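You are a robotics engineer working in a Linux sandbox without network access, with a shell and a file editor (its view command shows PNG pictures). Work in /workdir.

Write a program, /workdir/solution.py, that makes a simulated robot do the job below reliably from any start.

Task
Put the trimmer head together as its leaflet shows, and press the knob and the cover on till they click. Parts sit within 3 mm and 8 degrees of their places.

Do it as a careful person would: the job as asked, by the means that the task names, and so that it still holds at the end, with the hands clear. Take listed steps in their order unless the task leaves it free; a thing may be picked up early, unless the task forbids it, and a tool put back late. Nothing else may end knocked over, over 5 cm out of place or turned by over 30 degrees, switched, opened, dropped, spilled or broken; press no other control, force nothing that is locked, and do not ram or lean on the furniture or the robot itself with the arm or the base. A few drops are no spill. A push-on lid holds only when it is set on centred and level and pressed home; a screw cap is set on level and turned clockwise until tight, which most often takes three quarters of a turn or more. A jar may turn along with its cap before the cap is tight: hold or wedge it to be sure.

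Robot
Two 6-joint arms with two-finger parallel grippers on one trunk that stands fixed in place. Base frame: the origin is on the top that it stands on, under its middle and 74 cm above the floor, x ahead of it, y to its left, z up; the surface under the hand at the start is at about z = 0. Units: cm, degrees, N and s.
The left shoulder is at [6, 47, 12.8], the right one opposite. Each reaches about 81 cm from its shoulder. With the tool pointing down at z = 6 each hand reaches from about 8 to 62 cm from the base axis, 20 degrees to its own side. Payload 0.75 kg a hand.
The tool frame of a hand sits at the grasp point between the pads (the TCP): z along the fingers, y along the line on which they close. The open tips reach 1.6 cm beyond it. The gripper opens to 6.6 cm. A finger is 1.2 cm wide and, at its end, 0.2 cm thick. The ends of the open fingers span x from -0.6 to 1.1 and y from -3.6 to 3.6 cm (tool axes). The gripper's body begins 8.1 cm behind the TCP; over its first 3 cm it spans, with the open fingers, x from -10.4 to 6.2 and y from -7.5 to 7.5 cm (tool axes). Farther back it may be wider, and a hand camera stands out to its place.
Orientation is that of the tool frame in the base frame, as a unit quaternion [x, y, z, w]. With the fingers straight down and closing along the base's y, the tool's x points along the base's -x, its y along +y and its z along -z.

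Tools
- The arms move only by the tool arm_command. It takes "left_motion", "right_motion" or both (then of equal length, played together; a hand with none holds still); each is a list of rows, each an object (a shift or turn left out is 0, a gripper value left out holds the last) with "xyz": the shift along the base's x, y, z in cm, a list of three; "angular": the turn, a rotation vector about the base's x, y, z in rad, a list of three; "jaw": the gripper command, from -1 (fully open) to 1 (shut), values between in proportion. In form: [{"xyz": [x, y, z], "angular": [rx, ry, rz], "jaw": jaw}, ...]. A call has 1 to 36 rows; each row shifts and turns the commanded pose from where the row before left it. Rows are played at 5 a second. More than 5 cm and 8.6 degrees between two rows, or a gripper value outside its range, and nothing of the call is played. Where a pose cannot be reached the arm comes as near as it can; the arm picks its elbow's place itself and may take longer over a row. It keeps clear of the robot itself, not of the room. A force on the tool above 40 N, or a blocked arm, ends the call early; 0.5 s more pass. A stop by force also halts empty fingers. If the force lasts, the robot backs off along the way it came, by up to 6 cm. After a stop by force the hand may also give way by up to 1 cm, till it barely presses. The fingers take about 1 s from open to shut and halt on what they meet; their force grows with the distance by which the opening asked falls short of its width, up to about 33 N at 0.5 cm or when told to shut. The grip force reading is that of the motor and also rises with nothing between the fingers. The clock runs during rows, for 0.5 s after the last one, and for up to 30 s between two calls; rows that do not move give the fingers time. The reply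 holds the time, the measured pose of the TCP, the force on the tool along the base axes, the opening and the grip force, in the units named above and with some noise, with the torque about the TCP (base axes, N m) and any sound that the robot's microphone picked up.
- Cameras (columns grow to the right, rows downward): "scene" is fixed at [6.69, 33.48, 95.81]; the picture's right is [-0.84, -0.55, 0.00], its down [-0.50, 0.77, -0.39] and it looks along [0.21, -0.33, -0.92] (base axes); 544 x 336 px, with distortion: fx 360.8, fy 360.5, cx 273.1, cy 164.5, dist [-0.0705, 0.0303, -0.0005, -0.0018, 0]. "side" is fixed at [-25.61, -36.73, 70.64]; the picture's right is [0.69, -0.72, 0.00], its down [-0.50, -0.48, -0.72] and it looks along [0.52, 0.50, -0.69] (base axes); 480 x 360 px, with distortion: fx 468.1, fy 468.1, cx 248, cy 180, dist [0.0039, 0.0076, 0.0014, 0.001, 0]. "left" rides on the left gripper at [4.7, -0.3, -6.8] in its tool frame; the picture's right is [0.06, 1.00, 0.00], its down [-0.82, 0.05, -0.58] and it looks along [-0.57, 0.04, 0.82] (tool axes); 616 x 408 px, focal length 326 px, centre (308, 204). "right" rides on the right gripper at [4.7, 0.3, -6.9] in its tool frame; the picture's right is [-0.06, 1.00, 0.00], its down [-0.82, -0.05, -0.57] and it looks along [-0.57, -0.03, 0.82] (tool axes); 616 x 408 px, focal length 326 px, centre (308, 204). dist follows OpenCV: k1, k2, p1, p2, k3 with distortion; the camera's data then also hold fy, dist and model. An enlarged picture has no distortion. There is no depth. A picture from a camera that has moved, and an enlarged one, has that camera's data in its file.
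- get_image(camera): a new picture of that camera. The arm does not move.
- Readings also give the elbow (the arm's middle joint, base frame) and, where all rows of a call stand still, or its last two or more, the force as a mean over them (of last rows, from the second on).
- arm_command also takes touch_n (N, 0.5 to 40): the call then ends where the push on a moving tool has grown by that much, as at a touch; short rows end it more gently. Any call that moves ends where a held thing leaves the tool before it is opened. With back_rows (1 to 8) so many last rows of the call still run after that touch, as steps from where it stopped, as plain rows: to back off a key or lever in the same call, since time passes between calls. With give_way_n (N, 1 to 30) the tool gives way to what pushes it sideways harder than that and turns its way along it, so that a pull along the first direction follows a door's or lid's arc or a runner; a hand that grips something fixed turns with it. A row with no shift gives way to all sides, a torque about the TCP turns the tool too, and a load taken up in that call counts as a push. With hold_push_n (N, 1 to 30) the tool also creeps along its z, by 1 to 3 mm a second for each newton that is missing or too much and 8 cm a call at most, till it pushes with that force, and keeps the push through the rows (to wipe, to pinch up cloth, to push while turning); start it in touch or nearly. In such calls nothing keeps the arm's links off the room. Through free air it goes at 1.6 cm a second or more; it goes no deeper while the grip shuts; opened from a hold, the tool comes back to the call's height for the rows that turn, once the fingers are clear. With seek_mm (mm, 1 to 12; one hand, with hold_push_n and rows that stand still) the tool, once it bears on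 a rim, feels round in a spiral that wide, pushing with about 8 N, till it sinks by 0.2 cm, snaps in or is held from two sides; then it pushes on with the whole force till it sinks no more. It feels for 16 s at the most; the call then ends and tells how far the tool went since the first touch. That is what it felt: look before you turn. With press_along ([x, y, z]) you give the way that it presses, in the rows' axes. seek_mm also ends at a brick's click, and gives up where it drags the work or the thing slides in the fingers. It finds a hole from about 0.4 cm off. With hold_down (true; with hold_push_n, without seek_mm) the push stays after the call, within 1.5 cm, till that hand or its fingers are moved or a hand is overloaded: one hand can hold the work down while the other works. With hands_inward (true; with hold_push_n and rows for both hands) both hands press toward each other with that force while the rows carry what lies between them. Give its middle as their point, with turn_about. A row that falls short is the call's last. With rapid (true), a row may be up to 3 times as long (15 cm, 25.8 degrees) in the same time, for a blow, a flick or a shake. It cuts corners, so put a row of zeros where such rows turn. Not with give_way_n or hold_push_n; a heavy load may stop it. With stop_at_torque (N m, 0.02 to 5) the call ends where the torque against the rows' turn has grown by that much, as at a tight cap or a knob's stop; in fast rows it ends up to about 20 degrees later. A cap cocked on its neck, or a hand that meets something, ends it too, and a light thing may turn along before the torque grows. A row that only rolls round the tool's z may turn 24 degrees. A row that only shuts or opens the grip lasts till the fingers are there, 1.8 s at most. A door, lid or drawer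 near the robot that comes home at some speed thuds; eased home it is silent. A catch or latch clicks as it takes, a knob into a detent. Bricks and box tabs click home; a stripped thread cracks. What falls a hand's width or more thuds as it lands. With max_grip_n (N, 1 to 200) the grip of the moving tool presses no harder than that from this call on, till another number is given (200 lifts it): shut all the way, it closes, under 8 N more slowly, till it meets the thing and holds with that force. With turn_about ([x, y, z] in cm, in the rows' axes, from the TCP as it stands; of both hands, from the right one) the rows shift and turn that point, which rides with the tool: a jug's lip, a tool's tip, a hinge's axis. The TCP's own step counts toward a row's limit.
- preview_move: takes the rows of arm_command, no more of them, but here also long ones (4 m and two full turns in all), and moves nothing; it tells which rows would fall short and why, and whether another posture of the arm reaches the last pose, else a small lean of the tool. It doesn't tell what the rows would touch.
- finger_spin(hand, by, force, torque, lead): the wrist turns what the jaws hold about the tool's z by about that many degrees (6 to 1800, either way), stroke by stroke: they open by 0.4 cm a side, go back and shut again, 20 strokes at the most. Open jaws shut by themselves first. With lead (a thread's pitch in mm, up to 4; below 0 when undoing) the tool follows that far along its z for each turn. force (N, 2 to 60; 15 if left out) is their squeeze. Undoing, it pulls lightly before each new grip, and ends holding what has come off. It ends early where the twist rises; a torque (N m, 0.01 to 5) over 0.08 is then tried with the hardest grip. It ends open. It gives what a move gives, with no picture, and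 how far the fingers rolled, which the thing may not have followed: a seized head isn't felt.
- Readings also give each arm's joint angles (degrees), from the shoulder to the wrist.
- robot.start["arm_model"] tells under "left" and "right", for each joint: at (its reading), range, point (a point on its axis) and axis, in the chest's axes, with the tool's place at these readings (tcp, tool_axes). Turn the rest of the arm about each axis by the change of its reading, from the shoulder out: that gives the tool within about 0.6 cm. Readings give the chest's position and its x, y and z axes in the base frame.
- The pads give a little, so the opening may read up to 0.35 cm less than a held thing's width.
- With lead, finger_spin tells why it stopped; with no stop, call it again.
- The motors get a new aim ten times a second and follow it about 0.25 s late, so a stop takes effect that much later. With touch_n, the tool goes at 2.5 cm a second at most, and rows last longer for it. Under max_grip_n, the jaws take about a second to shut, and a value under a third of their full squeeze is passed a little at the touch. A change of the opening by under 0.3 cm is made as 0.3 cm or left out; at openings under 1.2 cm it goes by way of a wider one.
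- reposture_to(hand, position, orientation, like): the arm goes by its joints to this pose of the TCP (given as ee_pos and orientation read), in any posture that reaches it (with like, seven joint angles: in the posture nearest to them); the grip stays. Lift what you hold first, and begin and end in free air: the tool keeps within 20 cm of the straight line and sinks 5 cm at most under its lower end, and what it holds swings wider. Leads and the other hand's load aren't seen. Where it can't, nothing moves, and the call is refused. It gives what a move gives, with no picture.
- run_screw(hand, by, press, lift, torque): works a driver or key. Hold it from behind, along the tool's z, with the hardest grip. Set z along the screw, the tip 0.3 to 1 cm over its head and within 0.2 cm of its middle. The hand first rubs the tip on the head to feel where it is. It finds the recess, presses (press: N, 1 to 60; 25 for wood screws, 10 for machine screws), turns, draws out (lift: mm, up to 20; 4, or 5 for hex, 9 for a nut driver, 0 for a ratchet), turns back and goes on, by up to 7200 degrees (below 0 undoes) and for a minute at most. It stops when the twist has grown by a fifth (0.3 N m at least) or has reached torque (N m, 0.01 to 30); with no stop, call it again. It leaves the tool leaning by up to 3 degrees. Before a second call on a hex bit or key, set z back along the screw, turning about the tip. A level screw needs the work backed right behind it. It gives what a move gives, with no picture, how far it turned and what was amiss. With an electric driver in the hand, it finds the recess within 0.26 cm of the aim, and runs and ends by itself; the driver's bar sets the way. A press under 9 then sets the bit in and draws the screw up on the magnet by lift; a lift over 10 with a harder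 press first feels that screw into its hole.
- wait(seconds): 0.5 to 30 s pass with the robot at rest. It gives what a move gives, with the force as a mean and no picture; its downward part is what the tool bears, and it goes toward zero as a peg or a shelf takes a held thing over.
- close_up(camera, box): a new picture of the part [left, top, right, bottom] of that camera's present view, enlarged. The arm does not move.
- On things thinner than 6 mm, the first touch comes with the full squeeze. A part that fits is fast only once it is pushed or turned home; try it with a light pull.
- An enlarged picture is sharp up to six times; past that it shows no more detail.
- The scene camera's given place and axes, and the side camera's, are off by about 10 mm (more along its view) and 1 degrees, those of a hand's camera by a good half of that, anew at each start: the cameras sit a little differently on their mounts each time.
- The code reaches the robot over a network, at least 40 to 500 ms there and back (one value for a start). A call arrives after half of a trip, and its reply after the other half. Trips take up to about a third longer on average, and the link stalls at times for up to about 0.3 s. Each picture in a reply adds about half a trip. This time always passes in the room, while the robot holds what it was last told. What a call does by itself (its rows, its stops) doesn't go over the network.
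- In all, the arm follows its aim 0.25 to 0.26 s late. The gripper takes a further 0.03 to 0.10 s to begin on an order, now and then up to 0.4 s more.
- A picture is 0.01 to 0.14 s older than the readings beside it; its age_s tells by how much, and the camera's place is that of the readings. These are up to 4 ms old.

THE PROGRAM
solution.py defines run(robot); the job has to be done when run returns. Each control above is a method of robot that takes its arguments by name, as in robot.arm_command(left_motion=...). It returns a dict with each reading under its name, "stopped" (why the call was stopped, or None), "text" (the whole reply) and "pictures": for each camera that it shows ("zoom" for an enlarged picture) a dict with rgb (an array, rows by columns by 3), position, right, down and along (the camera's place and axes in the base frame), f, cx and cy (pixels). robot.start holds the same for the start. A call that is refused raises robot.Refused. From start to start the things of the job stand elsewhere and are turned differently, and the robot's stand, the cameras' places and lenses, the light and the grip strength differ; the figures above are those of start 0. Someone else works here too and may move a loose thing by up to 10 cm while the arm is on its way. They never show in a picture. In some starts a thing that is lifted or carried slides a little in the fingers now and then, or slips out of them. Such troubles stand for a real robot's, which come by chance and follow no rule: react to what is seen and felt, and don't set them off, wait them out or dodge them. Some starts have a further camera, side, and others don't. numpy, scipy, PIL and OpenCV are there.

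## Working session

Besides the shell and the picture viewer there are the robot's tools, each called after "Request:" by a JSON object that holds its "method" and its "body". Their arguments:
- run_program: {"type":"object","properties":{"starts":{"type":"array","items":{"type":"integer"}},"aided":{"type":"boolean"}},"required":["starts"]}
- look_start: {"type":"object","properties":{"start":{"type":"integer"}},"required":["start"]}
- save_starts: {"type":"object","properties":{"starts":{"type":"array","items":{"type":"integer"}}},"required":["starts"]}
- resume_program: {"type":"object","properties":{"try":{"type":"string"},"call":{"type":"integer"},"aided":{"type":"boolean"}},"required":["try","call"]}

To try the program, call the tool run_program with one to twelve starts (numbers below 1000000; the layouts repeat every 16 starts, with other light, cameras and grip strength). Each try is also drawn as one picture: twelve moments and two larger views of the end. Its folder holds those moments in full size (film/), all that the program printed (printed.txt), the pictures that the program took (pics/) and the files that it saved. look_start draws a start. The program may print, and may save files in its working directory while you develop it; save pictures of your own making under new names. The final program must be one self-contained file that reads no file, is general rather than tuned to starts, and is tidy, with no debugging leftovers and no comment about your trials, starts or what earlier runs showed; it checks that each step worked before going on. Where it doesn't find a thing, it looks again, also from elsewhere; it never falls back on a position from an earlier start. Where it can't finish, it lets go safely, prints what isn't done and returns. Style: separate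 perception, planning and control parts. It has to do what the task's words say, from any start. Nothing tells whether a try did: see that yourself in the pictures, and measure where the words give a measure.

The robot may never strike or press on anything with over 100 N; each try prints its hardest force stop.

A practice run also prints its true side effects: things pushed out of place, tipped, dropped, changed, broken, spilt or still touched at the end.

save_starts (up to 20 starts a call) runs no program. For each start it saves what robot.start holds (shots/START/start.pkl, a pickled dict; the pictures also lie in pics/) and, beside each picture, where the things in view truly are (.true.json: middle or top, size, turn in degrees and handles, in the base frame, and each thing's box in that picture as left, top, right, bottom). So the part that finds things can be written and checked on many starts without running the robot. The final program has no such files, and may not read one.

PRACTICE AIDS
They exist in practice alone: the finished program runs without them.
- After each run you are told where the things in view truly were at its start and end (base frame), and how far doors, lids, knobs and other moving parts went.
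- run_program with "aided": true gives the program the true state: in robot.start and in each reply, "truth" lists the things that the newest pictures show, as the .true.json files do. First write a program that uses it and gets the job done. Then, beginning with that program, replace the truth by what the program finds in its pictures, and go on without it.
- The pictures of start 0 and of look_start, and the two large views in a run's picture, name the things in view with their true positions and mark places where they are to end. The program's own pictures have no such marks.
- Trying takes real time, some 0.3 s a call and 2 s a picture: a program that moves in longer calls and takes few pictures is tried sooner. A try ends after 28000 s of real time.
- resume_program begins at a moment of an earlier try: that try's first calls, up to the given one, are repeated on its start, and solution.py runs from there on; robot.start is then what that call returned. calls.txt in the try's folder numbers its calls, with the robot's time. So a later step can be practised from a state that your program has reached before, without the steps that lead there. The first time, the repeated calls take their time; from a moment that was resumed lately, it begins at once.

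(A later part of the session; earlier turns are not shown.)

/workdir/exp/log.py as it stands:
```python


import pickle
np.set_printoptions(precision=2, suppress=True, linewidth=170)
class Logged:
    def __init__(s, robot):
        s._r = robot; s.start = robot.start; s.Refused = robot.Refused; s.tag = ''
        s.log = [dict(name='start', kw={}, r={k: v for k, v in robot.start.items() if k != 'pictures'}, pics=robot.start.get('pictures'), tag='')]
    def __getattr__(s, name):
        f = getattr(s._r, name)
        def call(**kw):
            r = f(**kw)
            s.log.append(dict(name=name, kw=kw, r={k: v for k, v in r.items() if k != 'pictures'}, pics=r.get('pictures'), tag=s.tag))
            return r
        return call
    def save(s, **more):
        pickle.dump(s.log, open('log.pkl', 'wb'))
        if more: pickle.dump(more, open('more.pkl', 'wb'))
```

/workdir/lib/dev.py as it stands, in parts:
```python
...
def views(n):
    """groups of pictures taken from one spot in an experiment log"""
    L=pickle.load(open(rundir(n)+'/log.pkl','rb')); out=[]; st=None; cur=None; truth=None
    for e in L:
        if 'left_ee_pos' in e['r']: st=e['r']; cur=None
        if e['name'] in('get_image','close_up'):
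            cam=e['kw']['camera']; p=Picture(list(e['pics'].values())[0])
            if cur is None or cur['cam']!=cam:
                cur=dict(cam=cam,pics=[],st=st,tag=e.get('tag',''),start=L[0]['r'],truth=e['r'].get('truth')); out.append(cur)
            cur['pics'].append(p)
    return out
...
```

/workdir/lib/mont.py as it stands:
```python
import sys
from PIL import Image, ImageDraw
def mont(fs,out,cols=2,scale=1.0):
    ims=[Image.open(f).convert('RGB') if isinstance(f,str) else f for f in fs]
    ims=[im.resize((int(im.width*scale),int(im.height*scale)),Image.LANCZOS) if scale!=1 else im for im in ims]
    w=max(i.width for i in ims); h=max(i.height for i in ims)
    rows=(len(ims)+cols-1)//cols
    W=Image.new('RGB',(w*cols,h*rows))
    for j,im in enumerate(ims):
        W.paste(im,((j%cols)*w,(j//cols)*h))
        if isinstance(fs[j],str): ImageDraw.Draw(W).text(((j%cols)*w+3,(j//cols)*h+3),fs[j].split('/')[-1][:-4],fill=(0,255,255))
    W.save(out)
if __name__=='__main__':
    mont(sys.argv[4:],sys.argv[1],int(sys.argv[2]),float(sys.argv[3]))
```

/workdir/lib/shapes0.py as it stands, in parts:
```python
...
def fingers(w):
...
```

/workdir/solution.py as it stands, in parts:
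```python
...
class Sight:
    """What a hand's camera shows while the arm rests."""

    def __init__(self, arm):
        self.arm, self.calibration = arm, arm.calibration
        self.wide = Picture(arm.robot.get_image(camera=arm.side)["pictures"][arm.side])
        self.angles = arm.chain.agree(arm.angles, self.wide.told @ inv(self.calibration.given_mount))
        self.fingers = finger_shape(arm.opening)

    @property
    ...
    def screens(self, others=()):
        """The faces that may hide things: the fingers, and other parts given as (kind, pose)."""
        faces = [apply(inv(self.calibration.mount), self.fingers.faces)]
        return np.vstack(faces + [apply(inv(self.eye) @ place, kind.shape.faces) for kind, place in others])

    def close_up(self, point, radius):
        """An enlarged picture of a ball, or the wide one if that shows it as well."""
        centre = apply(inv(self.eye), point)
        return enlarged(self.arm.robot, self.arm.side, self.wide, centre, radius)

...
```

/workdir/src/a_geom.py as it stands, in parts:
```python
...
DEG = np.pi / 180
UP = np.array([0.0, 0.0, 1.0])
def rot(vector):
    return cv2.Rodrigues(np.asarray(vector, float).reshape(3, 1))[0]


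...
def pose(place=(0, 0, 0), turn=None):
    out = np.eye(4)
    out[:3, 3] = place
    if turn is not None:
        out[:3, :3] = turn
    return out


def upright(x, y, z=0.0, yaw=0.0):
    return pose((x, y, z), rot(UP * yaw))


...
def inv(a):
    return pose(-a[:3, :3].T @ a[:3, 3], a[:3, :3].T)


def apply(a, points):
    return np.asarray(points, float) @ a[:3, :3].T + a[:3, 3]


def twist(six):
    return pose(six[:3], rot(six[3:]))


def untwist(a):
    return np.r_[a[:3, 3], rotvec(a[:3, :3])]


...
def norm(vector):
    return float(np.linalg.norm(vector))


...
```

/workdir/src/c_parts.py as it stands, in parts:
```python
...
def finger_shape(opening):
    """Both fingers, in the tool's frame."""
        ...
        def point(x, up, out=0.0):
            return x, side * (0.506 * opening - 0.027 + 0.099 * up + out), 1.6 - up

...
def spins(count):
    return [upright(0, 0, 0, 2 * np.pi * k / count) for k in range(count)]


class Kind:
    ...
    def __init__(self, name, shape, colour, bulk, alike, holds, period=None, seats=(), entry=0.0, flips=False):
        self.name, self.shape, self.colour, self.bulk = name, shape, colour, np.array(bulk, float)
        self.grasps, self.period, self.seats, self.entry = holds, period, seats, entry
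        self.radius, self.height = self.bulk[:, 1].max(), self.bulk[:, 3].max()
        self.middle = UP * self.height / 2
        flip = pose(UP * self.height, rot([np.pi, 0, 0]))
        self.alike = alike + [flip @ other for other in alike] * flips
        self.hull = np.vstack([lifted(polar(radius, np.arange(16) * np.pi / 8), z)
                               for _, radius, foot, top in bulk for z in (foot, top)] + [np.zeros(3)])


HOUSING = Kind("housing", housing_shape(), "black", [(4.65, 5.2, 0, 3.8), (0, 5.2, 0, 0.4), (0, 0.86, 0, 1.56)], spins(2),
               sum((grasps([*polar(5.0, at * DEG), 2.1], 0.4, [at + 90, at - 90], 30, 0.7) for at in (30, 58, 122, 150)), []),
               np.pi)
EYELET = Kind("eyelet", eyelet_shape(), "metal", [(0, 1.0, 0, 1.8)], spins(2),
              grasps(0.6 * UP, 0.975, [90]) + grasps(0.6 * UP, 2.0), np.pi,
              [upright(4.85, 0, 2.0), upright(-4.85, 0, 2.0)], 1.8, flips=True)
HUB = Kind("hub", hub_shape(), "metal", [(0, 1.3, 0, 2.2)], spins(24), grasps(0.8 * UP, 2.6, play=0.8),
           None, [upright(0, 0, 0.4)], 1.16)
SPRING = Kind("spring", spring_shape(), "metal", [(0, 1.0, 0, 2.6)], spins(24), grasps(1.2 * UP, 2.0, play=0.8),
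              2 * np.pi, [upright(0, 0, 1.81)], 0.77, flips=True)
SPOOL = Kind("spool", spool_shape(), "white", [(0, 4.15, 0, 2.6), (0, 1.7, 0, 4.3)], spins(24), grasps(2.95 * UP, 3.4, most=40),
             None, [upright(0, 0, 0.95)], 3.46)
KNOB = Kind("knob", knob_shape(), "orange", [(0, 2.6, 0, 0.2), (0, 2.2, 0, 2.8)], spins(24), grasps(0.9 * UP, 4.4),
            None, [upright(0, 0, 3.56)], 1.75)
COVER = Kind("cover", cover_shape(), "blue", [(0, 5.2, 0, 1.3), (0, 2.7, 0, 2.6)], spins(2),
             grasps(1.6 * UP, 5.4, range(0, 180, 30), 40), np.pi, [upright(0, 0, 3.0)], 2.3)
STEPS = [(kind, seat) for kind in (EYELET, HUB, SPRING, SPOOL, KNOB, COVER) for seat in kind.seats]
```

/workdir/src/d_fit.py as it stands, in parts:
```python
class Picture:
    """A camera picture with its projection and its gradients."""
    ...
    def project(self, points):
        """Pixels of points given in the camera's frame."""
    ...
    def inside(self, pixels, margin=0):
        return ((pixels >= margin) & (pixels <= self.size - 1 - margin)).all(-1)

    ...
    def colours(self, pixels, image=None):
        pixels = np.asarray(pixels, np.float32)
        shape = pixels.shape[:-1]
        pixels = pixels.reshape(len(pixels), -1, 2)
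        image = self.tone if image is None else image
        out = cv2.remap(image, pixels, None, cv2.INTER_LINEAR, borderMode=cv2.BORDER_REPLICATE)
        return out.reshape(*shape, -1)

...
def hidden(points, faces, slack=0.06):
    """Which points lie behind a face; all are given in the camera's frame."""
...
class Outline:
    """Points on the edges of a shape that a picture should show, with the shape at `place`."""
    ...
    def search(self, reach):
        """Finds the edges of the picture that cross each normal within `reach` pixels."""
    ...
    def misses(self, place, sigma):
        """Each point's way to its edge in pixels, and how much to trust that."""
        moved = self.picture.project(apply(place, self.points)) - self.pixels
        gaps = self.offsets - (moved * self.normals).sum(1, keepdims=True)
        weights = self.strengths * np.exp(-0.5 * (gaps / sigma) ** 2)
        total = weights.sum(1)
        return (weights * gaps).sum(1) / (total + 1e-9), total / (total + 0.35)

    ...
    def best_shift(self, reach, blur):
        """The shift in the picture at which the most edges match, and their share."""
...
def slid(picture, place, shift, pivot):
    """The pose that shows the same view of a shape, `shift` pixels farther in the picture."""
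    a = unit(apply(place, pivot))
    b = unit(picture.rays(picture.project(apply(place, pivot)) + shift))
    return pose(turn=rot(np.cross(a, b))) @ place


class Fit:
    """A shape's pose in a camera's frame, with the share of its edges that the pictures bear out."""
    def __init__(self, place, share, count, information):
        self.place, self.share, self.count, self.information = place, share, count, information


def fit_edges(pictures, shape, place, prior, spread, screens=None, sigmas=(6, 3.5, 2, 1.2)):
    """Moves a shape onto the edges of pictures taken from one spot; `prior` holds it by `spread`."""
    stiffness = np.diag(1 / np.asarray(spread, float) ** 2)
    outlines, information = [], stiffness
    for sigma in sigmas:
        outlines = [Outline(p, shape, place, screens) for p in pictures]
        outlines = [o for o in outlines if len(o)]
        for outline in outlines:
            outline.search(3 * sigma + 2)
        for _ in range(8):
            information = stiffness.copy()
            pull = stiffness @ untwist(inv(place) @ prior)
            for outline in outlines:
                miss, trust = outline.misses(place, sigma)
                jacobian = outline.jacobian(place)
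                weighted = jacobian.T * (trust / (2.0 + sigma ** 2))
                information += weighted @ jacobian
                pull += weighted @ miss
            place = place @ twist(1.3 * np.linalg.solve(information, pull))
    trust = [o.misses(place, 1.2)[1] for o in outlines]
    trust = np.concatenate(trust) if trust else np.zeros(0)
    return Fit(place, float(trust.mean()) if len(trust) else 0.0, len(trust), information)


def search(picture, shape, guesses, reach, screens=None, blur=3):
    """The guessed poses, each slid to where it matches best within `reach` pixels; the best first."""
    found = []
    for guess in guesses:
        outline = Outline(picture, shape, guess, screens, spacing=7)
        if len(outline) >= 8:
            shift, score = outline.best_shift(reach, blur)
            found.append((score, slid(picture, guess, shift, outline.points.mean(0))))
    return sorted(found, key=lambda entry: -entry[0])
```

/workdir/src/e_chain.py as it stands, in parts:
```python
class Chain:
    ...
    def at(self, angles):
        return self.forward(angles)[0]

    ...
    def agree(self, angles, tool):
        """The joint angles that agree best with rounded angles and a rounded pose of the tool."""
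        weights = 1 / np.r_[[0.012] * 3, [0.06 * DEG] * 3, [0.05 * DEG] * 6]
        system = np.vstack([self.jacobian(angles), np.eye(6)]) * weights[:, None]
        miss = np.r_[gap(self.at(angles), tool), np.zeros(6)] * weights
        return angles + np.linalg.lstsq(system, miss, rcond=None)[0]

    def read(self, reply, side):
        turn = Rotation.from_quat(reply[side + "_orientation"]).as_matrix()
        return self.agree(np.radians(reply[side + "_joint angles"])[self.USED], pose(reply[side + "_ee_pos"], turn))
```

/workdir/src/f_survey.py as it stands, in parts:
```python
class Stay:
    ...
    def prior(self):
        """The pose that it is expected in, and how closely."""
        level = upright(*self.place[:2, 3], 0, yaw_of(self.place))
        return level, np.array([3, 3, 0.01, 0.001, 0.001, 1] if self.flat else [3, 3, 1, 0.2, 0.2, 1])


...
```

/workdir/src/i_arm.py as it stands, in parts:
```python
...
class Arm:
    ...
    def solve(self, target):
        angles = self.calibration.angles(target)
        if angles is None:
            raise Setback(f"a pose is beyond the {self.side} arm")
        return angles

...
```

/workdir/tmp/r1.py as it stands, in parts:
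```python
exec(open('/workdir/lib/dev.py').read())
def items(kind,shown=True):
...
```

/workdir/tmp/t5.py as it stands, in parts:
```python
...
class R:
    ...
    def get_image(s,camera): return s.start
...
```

```bash
cd /workdir && grep -h -o '{"name": "trimmer line spool[^}]*}' shots/*/pics/*.true.json | sort | uniq -c | head -5; python3 - <<'E'
s=open('/workdir/src/d_fit.py').read()
s=s.replace('''def fit_edges(pictures, shape, place, prior, spread, screens=None, sigmas=(6, 3.5, 2, 1.2)):
    """Moves a shape onto the edges of pictures taken from one spot; `prior` holds it by `spread`."""
    stiffness = np.diag(1 / np.asarray(spread, float) ** 2)
    outlines, information = [], stiffness
    for sigma in sigmas:
        outlines = [Outline(p, shape, place, screens) for p in pictures]
        outlines = [o for o in outlines if len(o)]
        for outline in outlines:
            outline.search(3 * sigma + 2)
        for _ in range(8):
            information = stiffness.copy()
            pull = stiffness @ untwist(inv(place) @ prior)
            for outline in outlines:
                miss, trust = outline.misses(place, sigma)
                jacobian = outline.jacobian(place)
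                weighted = jacobian.T * (trust / (2.0 + sigma ** 2))
                information += weighted @ jacobian
                pull += weighted @ miss
            place = place @ twist(1.3 * np.linalg.solve(information, pull))
    trust = [o.misses(place, 1.2)[1] for o in outlines]
    trust = np.concatenate(trust) if trust else np.zeros(0)
    return Fit(place, float(trust.mean()) if len(trust) else 0.0, len(trust), information)
''','''def fit_edges(picture, shape, place, prior, stiffness, screens=None):
    """Moves a shape onto the edges of a picture, while a spring of this stiffness draws it to `prior`."""
    information = stiffness
    for sigma in (5, 3, 2, 1.2):
        outline = Outline(picture, shape, place, screens)
        if len(outline) < 8:
            return Fit(place, 0.0, 0, stiffness)
        outline.search(3 * sigma + 2)
        for _ in range(8):
            miss, trust = outline.misses(place, sigma)
            jacobian = outline.jacobian(place)
            weighted = jacobian.T * (trust / (2.0 + sigma ** 2))
            information = stiffness + weighted @ jacobian
            pull = stiffness @ untwist(inv(place) @ prior) + weighted @ miss
            place = place @ twist(1.3 * np.linalg.solve(information, pull))
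    return Fit(place, float(outline.misses(place, 1.2)[1].mean()), len(outline), information)
''')
s+='''

def spun(picture, shape, place, period, screens):
    """The pose, turned about its own axis to where its edges match best."""
    def match(turned):
        return Outline(picture, shape, turned, screens, spacing=4).best_shift(0, 2)[1]

    return max((place @ upright(0, 0, 0, yaw) for yaw in np.arange(0, period, 2.5 * DEG)), key=match)
'''
open('/workdir/src/d_fit.py','w').write(s)
s=open('/workdir/src/c_parts.py').read()
s=s.replace('''                               for _, radius, foot, top in bulk for z in (foot, top)] + [np.zeros(3)])
''','''                               for _, radius, foot, top in bulk for z in (foot, top)] + [np.zeros(3)])

    def resting(self, at, turn=np.eye(3)):
        """Its pose on the bench, turned like this and with its middle over a point."""
        lowest = (self.shape.faces @ turn[2]).min()
        return pose(np.r_[at[:2] - (turn @ self.middle)[:2], -lowest], turn)

    def standing(self, at):
        """Guesses at its pose when upright; large parts need but one, since their round edges fit in any turn."""
        yaws = np.arange(12) * self.period / 12 if self.period and self.radius < 3 else [0.0]
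        return [upright(at[0], at[1], 0, yaw) for yaw in yaws]

    def toppled(self, at):
        """Guesses at its pose when it has fallen over."""
        side = rot([0, np.pi / 2, 0])
        if self is EYELET:
            turns = [(side, 12, np.pi), (rot([np.pi / 2, 0, 0]), 12, np.pi)]
        elif self is SPRING:
            turns = [(side @ spin[:3, :3], 12, np.pi) for spin in spins(3)]
        else:
            turns = [(side @ side, 1, 0)] + [(side, 24, 2 * np.pi)] * (self.radius < 3)
        return [self.resting(at, rot(UP * span * k / count) @ turn) for turn, count, span in turns for k in range(count)]
''')
s=s.replace('''STEPS = [''','''LEAFLET_HALF_WIDTH, LEAFLET_HEIGHT, LEAFLET_SLOPE = 21.0, 26.5, 0.506
STEPS = [''')
open('/workdir/src/c_parts.py','w').write(s)
E
cat > src/g_sight.py <<'E'


RESTING = (2, 2, 0.04, 0.004, 0.004, 0.2)
PROPPED = (2, 2, 0.6, 0.15, 0.15, 0.2)
UNKNOWN = (3, 3, 3, 0.1, 0.1, 0.1)
HELD = (0.4, 0.04, 0.4, 0.03, 0.2, 0.05)
SURE = 0.6


class Sight:
    """What a hand's camera shows while the arm rests."""

    def __init__(self, arm):
        self.robot, self.side, self.calibration = arm.robot, arm.side, arm.calibration
        self.wide = Picture(self.robot.get_image(camera=self.side)["pictures"][self.side])
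        self.angles = arm.chain.agree(arm.angles, self.wide.told @ inv(self.calibration.given_mount))
        self.fingers = finger_shape(arm.opening)

    @property
    def tool(self):
        return self.calibration.tool(self.angles)

    @property
    def eye(self):
        return self.tool @ self.calibration.mount

    def screens(self, others=()):
        """The faces that may hide things: the fingers, and other parts given as (kind, pose)."""
        faces = [apply(inv(self.calibration.mount), self.fingers.faces)]
        return np.vstack(faces + [apply(inv(self.eye) @ place, kind.shape.faces) for kind, place in others])

    def shows(self, points):
        seen = apply(inv(self.eye), points)
        return self.wide.inside(self.wide.project(seen), 4) & (seen[:, 2] > 1) & ~hidden(seen, self.screens())

    def close_up(self, point, radius):
        """An enlarged picture of a ball, or the wide one if that shows it as well."""
        centre = apply(inv(self.eye), point)
        half = radius * self.wide.focal[0] * norm(centre) / max(centre[2], 1) ** 2
        share = max(2 * half / self.wide.size[1], 1 / 6)
        if share > 0.85:
            return self.wide
        size = self.wide.size * share
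        corner = np.clip(self.wide.project(centre) - size / 2, 0, self.wide.size - size)
        box = [int(round(value)) for value in (*corner, *(corner + size))]
        return Picture(self.robot.close_up(camera=self.side, box=box)["pictures"]["zoom"])

    def fit_fingers(self):
        told = inv(self.calibration.given_mount)
        shifts = itertools.product((-0.8, 0, 0.8), (-0.5, 0, 0.5), (-0.9, -0.3, 0.3, 0.9))
        found = search(self.wide, self.fingers, [told @ pose(shift) for shift in shifts], 14)
        stiffness = np.diag([1.0] * 3 + [2500] * 3)
        return max((fit_edges(self.wide, self.fingers, place, told, stiffness) for _, place in found[:6]),
                   key=lambda fit: fit.share)

    def find(self, kind, guesses, doubt, spread, others=(), shape=None, picture=None, any_turn=False):
        """Looks for a part within `doubt` cm of guessed poses, and gives the best fit with its pose in the base frame.

        `spread` tells how far it may be from a guess, along and about the base's axes, or the tool's if it is held.
        """
        shape, middle = shape or kind.shape, apply(guesses[0], kind.middle)
        picture = picture or self.close_up(middle, np.hypot(kind.radius, kind.height / 2) + doubt)
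        eye, screens = self.eye, self.screens(others)
        axes = (self.tool if spread is HELD else np.eye(4))[:3, :3].T @ eye[:3, :3]

        def fitted(place, prior):
            turn = np.kron(np.eye(2), axes @ prior[:3, :3])
            stiffness = turn.T @ np.diag(np.power(spread, -2.0)) @ turn
            stiffness[5, 5] += 0 if kind.period else 1e6
            return fit_edges(picture, shape, place, prior, stiffness, screens)

        guesses = [inv(eye) @ guess for guess in guesses]
        reach = doubt * picture.focal[0] / norm(middle - eye[:3, 3]) + 4
        fits = [fitted(place, guess) for _, place, guess in search(picture, shape, guesses, reach, screens)[:3]]
        fit = max(fits, key=lambda fit: fit.share, default=Fit(guesses[0], 0.0, 0, np.eye(6)))
        if any_turn and kind.period and kind.radius > 3 and fit.share > 0.3:
            place = spun(picture, shape, fit.place, kind.period, screens)
            fit = fitted(place, place)
        fit.found = eye @ fit.place
        return fit


class Chart:
    """The colours of a picture, set against that of the bench's wood."""

    CELL, CORNER, SIZE = 0.25, np.array([-8.0, -62.0]), (320, 496)
    PATCHES = {"black": (1.9, 4.5, 6.0, 0.5), "white": (2.4, 3.5, 5.0, 0.5), "blue": (1.3, 4.5, 7.0, 0.45),
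               "orange": (1.5, 2.0, 4.0, 0.5), "metal": (1.2, 0.9, 1.8, 0.17)}

    def __init__(self, picture, eye):
        self.picture, self.eye = picture, eye
        red, light, blue = cv2.split(np.log(cv2.GaussianBlur(picture.rgb.astype(np.float32), (0, 0), 0.6) + 8))
        red, cool = red - light, blue - red
        wood = (cool < -0.4) & (light > 4.2)
        if wood.any():
            red, light, cool = (layer - np.median(layer[wood]) for layer in (red, light, cool))
        grey = np.clip((cool - 0.12) / 0.3, 0, 1)
        masks = {"black": grey * (light < -0.55) * (cool < 0.85), "white": grey * (light > 0.05) * (cool < 0.85),
                 "blue": cool > 0.85, "orange": red > 0.25, "metal": grey}
        self.masks = {colour: mask.astype(np.float32) for colour, mask in masks.items()}

    def sample(self, colour, points, unseen=0.0):
        seen = apply(inv(self.eye), points)
        pixels = self.picture.project(seen)
        shown = self.picture.inside(pixels) & (seen[..., 2] > 0.6 * np.linalg.norm(seen, axis=-1))
        return np.where(shown, self.picture.colours(pixels, self.masks[colour])[..., 0], unseen)

    def patches(self, colour):
        """The middles of patches that have a part's colour and about its size, the clearest first."""
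        height, radius, limit, least = self.PATCHES[colour]
        cells = np.moveaxis(np.indices(self.SIZE), 0, -1) * self.CELL + self.CORNER
        points = np.dstack([cells, np.full(self.SIZE, height)])
        plan = self.sample(colour, points).astype(np.float32)
        plan = cv2.morphologyEx(plan, cv2.MORPH_TOPHAT, np.ones((2 * int(limit / self.CELL) + 1,) * 2, np.uint8))
        disc = cv2.getStructuringElement(cv2.MORPH_ELLIPSE, (2 * int(radius / self.CELL) + 1,) * 2)
        plan = cv2.GaussianBlur(cv2.filter2D(plan, -1, disc / disc.sum()), (0, 0), 1.5)
        peaks = (plan > least) & (plan == cv2.dilate(plan, np.ones((2 * len(disc) + 1,) * 2, np.uint8)))
        return list(points[peaks][np.argsort(-plan[peaks])])


def find_leaflet(charts):
    """The pose of the leaflet's foot, with x to its back: where a white sheet stands out best. None if none does."""
    half, top = LEAFLET_HALF_WIDTH, LEAFLET_HEIGHT
    across, up = np.linspace(1 - half, half - 1, 14), np.linspace(1, top - 1, 9)

    def rim(out):
        flat = [(y, z) for y in across for z in (-out, top + out)] + [(y, z) for y in (-half - out, half + out) for z in up]
        return np.array([(LEAFLET_SLOPE * z if z > 0 else z, y, max(z, 0)) for y, z in flat])

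    def scores(places, depths):
        cos, sin = np.cos(places[:, 2:]), np.sin(places[:, 2:])
        total = 0.0
        for depth, sign in itertools.product(depths, (-1, 1)):
            x, y, z = rim(sign * depth).T
            points = np.dstack([places[:, :1] + cos * x - sin * y, places[:, 1:2] + sin * x + cos * y, z + 0 * cos])
            for chart in charts:
                white = chart.sample("white", points, np.nan)
                total = total + np.nansum(0.6 - white if sign < 0 else white, axis=1) * -1
        return total / (len(depths) * len(rim(0)))

    places = np.array(list(itertools.product(range(30, 72, 3), range(-45, 46, 3), np.arange(-48, 49, 8) * DEG)))
    for step, depths in ((1.0, (2.5, 5)), (0.3, (0.6, 1.5)), (0, (0.3, 0.8))):
        values = scores(places, depths)
        best = places[values.argmax()]
        places = best + step * np.array(list(itertools.product(range(-4, 5), repeat=3))) * (1, 1, 2 * DEG)
    return upright(best[0], best[1], 0, best[2]) if values.max() > 0.04 else None
E
python3 - <<'E'
s=open('/workdir/src/d_fit.py').read()
s=s.replace("found.append((score, slid(picture, guess, shift, outline.points.mean(0))))","found.append((score, slid(picture, guess, shift, outline.points.mean(0)), guess))")
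s=s.replace('"""The guessed poses, each slid to where it matches best within `reach` pixels; the best first."""','"""Slides each guessed pose to where it matches best within `reach` pixels: (score, pose, guess), the best first."""')
s=s.replace("        self.place, self.share, self.count, self.information = place, share, count, information\n","        self.place, self.share, self.count, self.information = place, share, count, information\n        self.found = None\n")
open('/workdir/src/d_fit.py','w').write(s)
s=open('/workdir/src/g_sight.py').read()
s=s.replace("for _, place in found[:6])","for _, place, _ in found[:6])").replace("total = total + np.nansum(0.6 - white if sign < 0 else white, axis=1) * -1","total = total + np.nansum(white - 0.5 if sign < 0 else -white, axis=1)")
open('/workdir/src/g_sight.py','w').write(s)
exec(open('/workdir/lib/dev.py').read())
import time
for s in range(32):
    st=pickle.load(open(f'/workdir/shots/{s}/start.pkl','rb')); T={}
    for f in glob.glob(f'/workdir/shots/{s}/pics/*.true.json'):
        for t in json.load(open(f))['things']: T[t['name']]=t
    C=[Chart(p,p.told) for p in(Picture(st['pictures'][c]) for c in('scene','side') if c in st['pictures'])]
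    t0=time.time(); P=find_leaflet(C[:1]); t1=time.time(); out=f'{s} '
    if 'trimmer head leaflet' in T and P is not None:
        t=T['trimmer head leaflet']; W=upright(*t['centre'][:2],0,(t['yaw']+90)*DEG)@pose((-9.65,0,0)); d=untwist(inv(W)@P); out+=f'leaf {d[:2].round(1)} {d[5]/DEG:.1f} '
    else: out+=f'leaf {None if P is None else P[:2,3]} '
    H=C[0].patches('black'); out+=f"housing {[round(norm(h[:2]-T['trimmer head housing']['centre'][:2]),1) for h in H]}"
    print(out,round(t1-t0,2),round(time.time()-t1,2))
E
```

```text
      1 {"name": "trimmer line spool", "centre": [59.4, 34.0, 58.2], "size": [8.4, 8.4, 4.3], "yaw": -86.0, "tilt": 0, "foot_top_z": [56.0, 60.3], "box": [36, -10, 61, -6]}
      3 {"name": "trimmer line spool", "centre": [59.4, 34.0, 58.2], "size": [8.4, 8.4, 4.3], "yaw": -86.0, "tilt": 0, "foot_top_z": [56.0, 60.3]}
0 leaf None housing [26.4, 47.2, 49.6, 1.7, 45.9, 33.8] 0.19 0.04
1 leaf [0.1 1.3] -2.0 housing [35.1, 53.6, 60.2, 68.3, 46.8, 58.2, 1.1, 43.2, 62.4] 0.18 0.03
2 leaf [-0.8 -1.1] 1.8 housing [47.5, 48.6, 59.9, 54.7, 0.9, 71.4, 31.8, 33.0] 0.18 0.03
3 leaf [ 0.2 -1.3] -0.4 housing [35.3, 36.4, 50.6, 1.2, 42.5, 60.0] 0.18 0.03
4 leaf [-0.1  1.2] -1.4 housing [42.7, 42.8, 45.4, 46.0, 29.4, 60.1, 0.6, 29.8, 59.6] 0.18 0.03
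5 leaf [1.9 1.5] 0.4 housing [31.1, 30.9, 33.4, 2.3, 58.6, 57.5, 23.6, 65.0] 0.17 0.03
6 leaf [ 2.5 -0.7] 0.6 housing [42.1, 49.1, 11.6, 50.5, 39.8, 33.8] 0.17 0.03
7 leaf [0.8 1.1] -0.4 housing [51.3, 39.1, 70.7, 87.1, 1.5, 38.1, 48.3, 43.6] 0.17 0.03
8 leaf [-1.7 -0.5] 1.8 housing [41.4, 27.6, 56.0, 60.7, 57.1, 1.9, 34.8, 61.1, 41.4] 0.18 0.03
9 leaf [36.4  2. ] housing [80.3, 37.0, 52.0, 2.4, 61.7, 69.8, 19.9, 45.9] 0.21 0.03
10 leaf [ 1.2 -0.2] -1.2 housing [67.4, 51.6, 35.7, 51.9, 1.2, 50.2, 31.2, 33.0, 63.1] 0.2 0.03
11 leaf [-0.8 -0.2] 0.6 housing [57.3, 34.5, 57.4, 56.8, 1.2, 52.1, 43.9, 29.1] 0.18 0.03
12 leaf [ 3.2 -0.5] 2.6 housing [18.7, 60.5, 30.8, 14.6, 63.4, 66.6, 32.7, 44.9] 0.18 0.03
13 leaf [ 2.1 -1.1] 0.0 housing [52.9, 2.2, 62.6, 42.7, 18.4, 25.4, 43.3] 0.17 0.03
14 leaf [49.7  5. ] housing [0.8, 63.5, 52.6, 51.7, 60.8, 45.7, 43.6, 62.5, 33.3] 0.17 0.03
15 leaf None housing [39.4, 63.7, 45.4, 2.4, 35.5, 47.0, 47.3, 17.5] 0.18 0.03
16 leaf None housing [33.7, 43.0, 50.7, 60.3, 44.2, 2.8, 40.0, 31.1, 39.0] 0.18 0.03
17 leaf None housing [60.9, 60.8, 60.6, 61.1, 61.1, 60.5, 60.3, 60.0, 60.0, 60.2, 60.5, 60.8, 60.7, 60.4, 60.4, 60.2, 56.1, 58.8, 39.3, 54.2, 27.8, 3.5, 41.4] 0.17 0.03
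18 leaf [0.3 1.6] 0.0 housing [64.6, 2.2, 43.3, 79.4, 51.0, 50.8, 52.0] 0.18 0.03
19 leaf [1.8 0.1] -1.0 housing [26.5, 58.3, 50.0, 2.0, 41.9, 26.3, 39.7] 0.17 0.03
20 leaf None housing [42.3, 42.8, 42.7, 42.7, 42.6, 42.5, 42.5, 42.3, 42.8, 43.1, 43.0, 43.0, 42.9, 43.0, 43.0, 42.9, 43.2, 43.3, 43.3, 43.4, 43.1, 43.1, 43.2, 43.1, 43.3, 43.7, 43.6, 43.6, 43.5, 43.4, 43.4, 43.3, 43.8, 43.9, 43.9, 44.0, 44.1, 43.5, 43.5, 43.3, 43.3, 43.4, 43.4, 43.5, 43.6, 43.6, 43.7, 43.7, 43.6, 43.7, 43.7, 43.8, 43.9, 43.9, 44.0, 43.6, 44.0, 43.8, 44.5, 44.4, 44.3, 44.2, 44.2, 44.1, 44.7, 44.8, 44.3, 44.4, 44.4, 44.5, 44.6, 43.7, 43.9, 44.0, 43.8, 43.9, 44.0, 44.1, 44.2, 44.2, 44.6, 57.1, 48.0, 2.0, 38.5, 61.9, 26.9, 63.3, 37.7, 45.9] 0.18 0.03
21 leaf [-0.   0.7] 2.6 housing [16.1, 39.2, 59.3, 65.5, 1.3, 53.9, 25.5, 49.0] 0.21 0.03
22 leaf [2.4 0.7] 0.4 housing [56.6, 58.3, 64.2, 47.1, 43.8, 2.4, 49.5, 36.7, 46.2, 66.0, 56.1, 66.2] 0.18 0.03
23 leaf [-1.5  1.1] 1.6 housing [26.7, 65.8, 76.9, 2.2, 41.1, 50.9, 35.2, 45.4, 35.7] 0.19 0.03
24 leaf [ 1.  -0.7] 0.2 housing [40.8, 50.2, 60.7, 56.6, 28.7, 1.4, 58.1, 31.0] 0.17 0.03
25 leaf [40.   0.7] housing [36.2, 52.9, 0.8, 68.0, 65.7, 82.8, 16.8, 47.5] 0.18 0.04
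26 leaf None housing [51.0, 63.1, 50.9, 26.5, 1.3, 38.0, 31.3] 0.23 0.03
27 leaf [0.9 0.5] -1.4 housing [34.3, 5.6, 64.2, 43.7] 0.17 0.03
28 leaf None housing [43.3, 49.8, 2.8, 33.9, 43.7, 55.1] 0.26 0.05
29 leaf [-1.9  0.8] 0.0 housing [2.1, 53.5, 41.8, 46.5, 39.0, 61.8, 36.9] 0.24 0.03
30 leaf [-1.   1.1] 0.4 housing [64.0, 60.0, 47.1, 1.3, 64.3, 45.4, 34.6] 0.18 0.03
31 leaf None housing [72.2, 34.4, 45.8, 59.0, 63.1, 1.1, 37.7, 43.0, 52.7, 19.4] 0.18 0.03
```

```bash
cd /workdir && ls -la . src exp lib && wc -l src/*.py && cat mk.sh && cat src/a_geom.py src/b_shape.py
```

```text
.:
total 100
drwxr-xr-x 11 agent agent  4096 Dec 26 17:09 .
drwxr-xr-x 22 root  root   4096 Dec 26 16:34 ..
drwxr-xr-x  2 agent agent  4096 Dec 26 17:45 __pycache__
drwxr-xr-x  2 agent agent  4096 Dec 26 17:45 exp
drwxr-xr-x  2 agent agent  4096 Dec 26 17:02 lib
-rwxr-xr-x  1 agent agent   161 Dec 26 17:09 mk.sh
drwxr-xr-x  2 agent agent  4096 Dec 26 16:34 pics
drwxr-xr-x 22 agent agent  4096 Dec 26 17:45 runs
drwxr-xr-x 34 agent agent  4096 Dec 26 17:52 shots
-rw-r--r--  1 agent agent 49413 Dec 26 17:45 solution.py
drwxr-xr-x  2 agent agent  4096 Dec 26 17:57 src
drwxr-xr-x  3 agent agent  4096 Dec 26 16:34 start0
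drwxr-xr-x  2 agent agent  4096 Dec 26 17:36 tmp

exp:
total 40
drwxr-xr-x  2 agent agent 4096 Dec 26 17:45 .
drwxr-xr-x 11 agent agent 4096 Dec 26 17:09 ..
-rw-r--r--  1 agent agent 3829 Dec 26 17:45 base.py
-rw-r--r--  1 agent agent 5672 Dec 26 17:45 ins.py
-rw-r--r--  1 agent agent  771 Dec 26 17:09 log.py
-rw-r--r--  1 agent agent 1017 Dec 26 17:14 pulse.py
-rw-r--r--  1 agent agent 1004 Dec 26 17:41 scan.py
-rw-r--r--  1 agent agent  981 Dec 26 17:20 settle.py
-rw-r--r--  1 agent agent 1284 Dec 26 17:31 show.py

lib:
total 36
drwxr-xr-x  2 agent agent 4096 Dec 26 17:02 .
drwxr-xr-x 11 agent agent 4096 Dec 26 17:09 ..
-rw-r--r--  1 agent agent 6171 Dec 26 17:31 dev.py
-rw-r--r--  1 agent agent 3218 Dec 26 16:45 exp_base.py
-rw-r--r--  1 agent agent 1297 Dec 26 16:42 kin0.py
-rw-r--r--  1 agent agent  723 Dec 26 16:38 mont.py
-rw-r--r--  1 agent agent 7026 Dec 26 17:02 shapes0.py

src:
total 76
drwxr-xr-x  2 agent agent  4096 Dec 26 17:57 .
drwxr-xr-x 11 agent agent  4096 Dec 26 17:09 ..
-rw-r--r--  1 agent agent  2311 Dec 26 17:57 a_geom.py
-rw-r--r--  1 agent agent  3887 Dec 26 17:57 b_shape.py
-rw-r--r--  1 agent agent 10938 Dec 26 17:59 c_parts.py
-rw-r--r--  1 agent agent 10608 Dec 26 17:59 d_fit.py
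-rw-r--r--  1 agent agent  3680 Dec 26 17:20 e_chain.py
-rw-r--r--  1 agent agent  4029 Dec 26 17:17 f_survey.py
-rw-r--r--  1 agent agent  7789 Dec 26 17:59 g_sight.py
-rw-r--r--  1 agent agent 12035 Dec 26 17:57 h_bench.py
-rw-r--r--  1 agent agent  7174 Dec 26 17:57 i_arm.py
  105 src/a_geom.py
   81 src/b_shape.py
  213 src/c_parts.py
  213 src/d_fit.py
   68 src/e_chain.py
   86 src/f_survey.py
  146 src/g_sight.py
  226 src/h_bench.py
  138 src/i_arm.py
 1276 total
#!/bin/bash
cd /workdir; if [ -n "$1" ]; then cat src/*.py exp/log.py "$@" > solution.py; else cat src/*.py > solution.py; fi; python3 -m py_compile solution.py
import itertools
import re

import cv2
import numpy as np
from scipy.spatial.transform import Rotation

# ----------------------------------------------------------------------------
# Geometry: poses are 4 x 4 matrices, lengths are cm, angles are rad
# ----------------------------------------------------------------------------

DEG = np.pi / 180
UP = np.array([0.0, 0.0, 1.0])


def rot(vector):
    return cv2.Rodrigues(np.asarray(vector, float).reshape(3, 1))[0]


def rotvec(matrix):
    return Rotation.from_matrix(matrix).as_rotvec()


def pose(place=(0, 0, 0), turn=None):
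    out = np.eye(4)
    out[:3, 3] = place
    if turn is not None:
        out[:3, :3] = turn
    return out


def upright(x, y, z=0.0, yaw=0.0):
    return pose((x, y, z), rot(UP * yaw))


def raised(a, height):
    return pose(UP * height) @ a


def inv(a):
    return pose(-a[:3, :3].T @ a[:3, 3], a[:3, :3].T)


def apply(a, points):
    return np.asarray(points, float) @ a[:3, :3].T + a[:3, 3]


def twist(six):
    return pose(six[:3], rot(six[3:]))


def untwist(a):
    return np.r_[a[:3, 3], rotvec(a[:3, :3])]


def yaw_of(a):
    return np.arctan2(a[1, 0] - a[0, 1], a[0, 0] + a[1, 1])


def tilt_of(a):
    return np.arccos(np.clip(a[2, 2], -1, 1))


def lean_of(tool):
    return np.pi - tilt_of(tool)


def wrap(angle, period=2 * np.pi):
    return (angle + period / 2) % period - period / 2


def norm(vector):
    return float(np.linalg.norm(vector))


def unit(vector):
    vector = np.asarray(vector, float)
    return vector / np.maximum(np.linalg.norm(vector, axis=-1, keepdims=True), 1e-12)


def polar(radius, angle):
    return np.stack([radius * np.cos(angle), radius * np.sin(angle)], -1)


def lifted(points, z):
    points = np.asarray(points, float)
    return np.column_stack([points, np.broadcast_to(z, len(points))])


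def squared_up(matrix):
    u, _, v = np.linalg.svd(matrix)
    return u @ v


def gap(a, b):
    """The shift and the turn, in the outer frame's axes, that take pose a to pose b."""
    return np.r_[b[:3, 3] - a[:3, 3], rotvec(b[:3, :3] @ a[:3, :3].T)]


def adjoint(a):
    """Carries a twist from a pose's own frame to the outer one."""
    out = np.zeros((6, 6))
    out[:3, :3] = out[3:, 3:] = a[:3, :3]
    out[:3, 3:] = np.cross(a[:3, 3], a[:3, :3].T).T
    return out


class Shape:
    """A solid as a camera sees it: creases, round flanks, and faces that hide things."""

    def __init__(self):
        self.creases = np.zeros((0, 2, 3))
        self.flanks, self.wires = [], []
        self.faces = np.zeros((0, 3, 3))

    def line(self, points, closed=False):
        points = np.asarray(points, float)
        if closed:
            points = np.vstack([points, points[:1]])
        self.creases = np.vstack([self.creases, np.stack([points[:-1], points[1:]], 1)])

    def strip(self, a, b, closed=False):
        a, b = np.asarray(a, float), np.asarray(b, float)
        if closed:
            a, b = np.vstack([a, a[:1]]), np.vstack([b, b[:1]])
        self.faces = np.vstack([self.faces, np.stack([a[:-1], a[1:], b[1:]], 1),
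                                np.stack([a[:-1], b[1:], b[:-1]], 1)])

    def prism(self, foot, top, lines=True, corners=None):
        """A convex solid between two outlines."""
        foot, top = np.asarray(foot, float), np.asarray(top, float)
        self.strip(foot, top, closed=True)
        for outline in (foot, top):
            self.strip(outline[1:], outline[[0] * (len(outline) - 1)])
            if lines:
                self.line(outline, closed=True)
        if lines:
            for k in range(len(foot)) if corners is None else corners:
                self.line([foot[k], top[k]])

    def box(self, low, high, lines=True):
        outline = [(low[0], low[1]), (high[0], low[1]), (high[0], high[1]), (low[0], high[1])]
        self.prism(lifted(outline, low[2]), lifted(outline, high[2]), lines)

    def ring(self, radius, z):
        self.line(lifted(polar(radius, np.arange(72) * 5 * DEG), z), closed=True)

    def turned(self, profile, rings, flanks=()):
        """A solid of revolution from (radius, z) points; rings and flanks index into them."""
        around = np.arange(36) * 10 * DEG
        circles = [lifted(polar(r, around), z) for r, z in profile]
        for a, b in zip(circles, circles[1:]):
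            self.strip(a, b, closed=True)
        for k in rings:
            self.ring(*profile[k])
        self.flanks += [(*profile[k], *profile[k + 1]) for k in flanks]

    def wire(self, points, radius):
        """A round wire that runs about level."""
        self.wires.append((points, radius))
        across = unit(np.cross(np.gradient(points, axis=0), UP))
        lines = [points + 0.9 * radius * way for way in (across, UP, -across, -UP, across)]
        for a, b in zip(lines, lines[1:]):
            self.strip(a, b)

    def add(self, other, place):
        """Takes in another shape; one with round flanks must share this one's axis."""
        self.creases = np.vstack([self.creases, apply(place, other.creases)])
        self.faces = np.vstack([self.faces, apply(place, other.faces)])
        self.wires += [(apply(place, points), radius) for points, radius in other.wires]
        self.flanks += [(r0, z0 + place[2, 3], r1, z1 + place[2, 3]) for r0, z0, r1, z1 in other.flanks]

    def segments(self, eye):
        """The creases and the outlines of the round faces, for an eye in the shape's frame."""
        out = [self.creases]
        for points, radius in self.wires:
            across = radius * unit(np.cross(np.gradient(points, axis=0), points - eye))
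            out += [np.stack([line[:-1], line[1:]], 1) for line in (points + across, points - across)]
        away, bearing = np.hypot(eye[0], eye[1]), np.arctan2(eye[1], eye[0])
        for r0, z0, r1, z1 in self.flanks:
            ratio = (r0 + (r1 - r0) * (eye[2] - z0) / (z1 - z0)) / max(away, 1e-6)
            spread = np.arccos(np.clip(ratio, -1, 1))
            for angle in (bearing + spread, bearing - spread):
                foot = np.r_[polar(r0, angle), z0]
                out.append([[foot, np.r_[polar(r1, angle), z1] if abs(ratio) < 1 else foot]])
        return np.concatenate(out)
```

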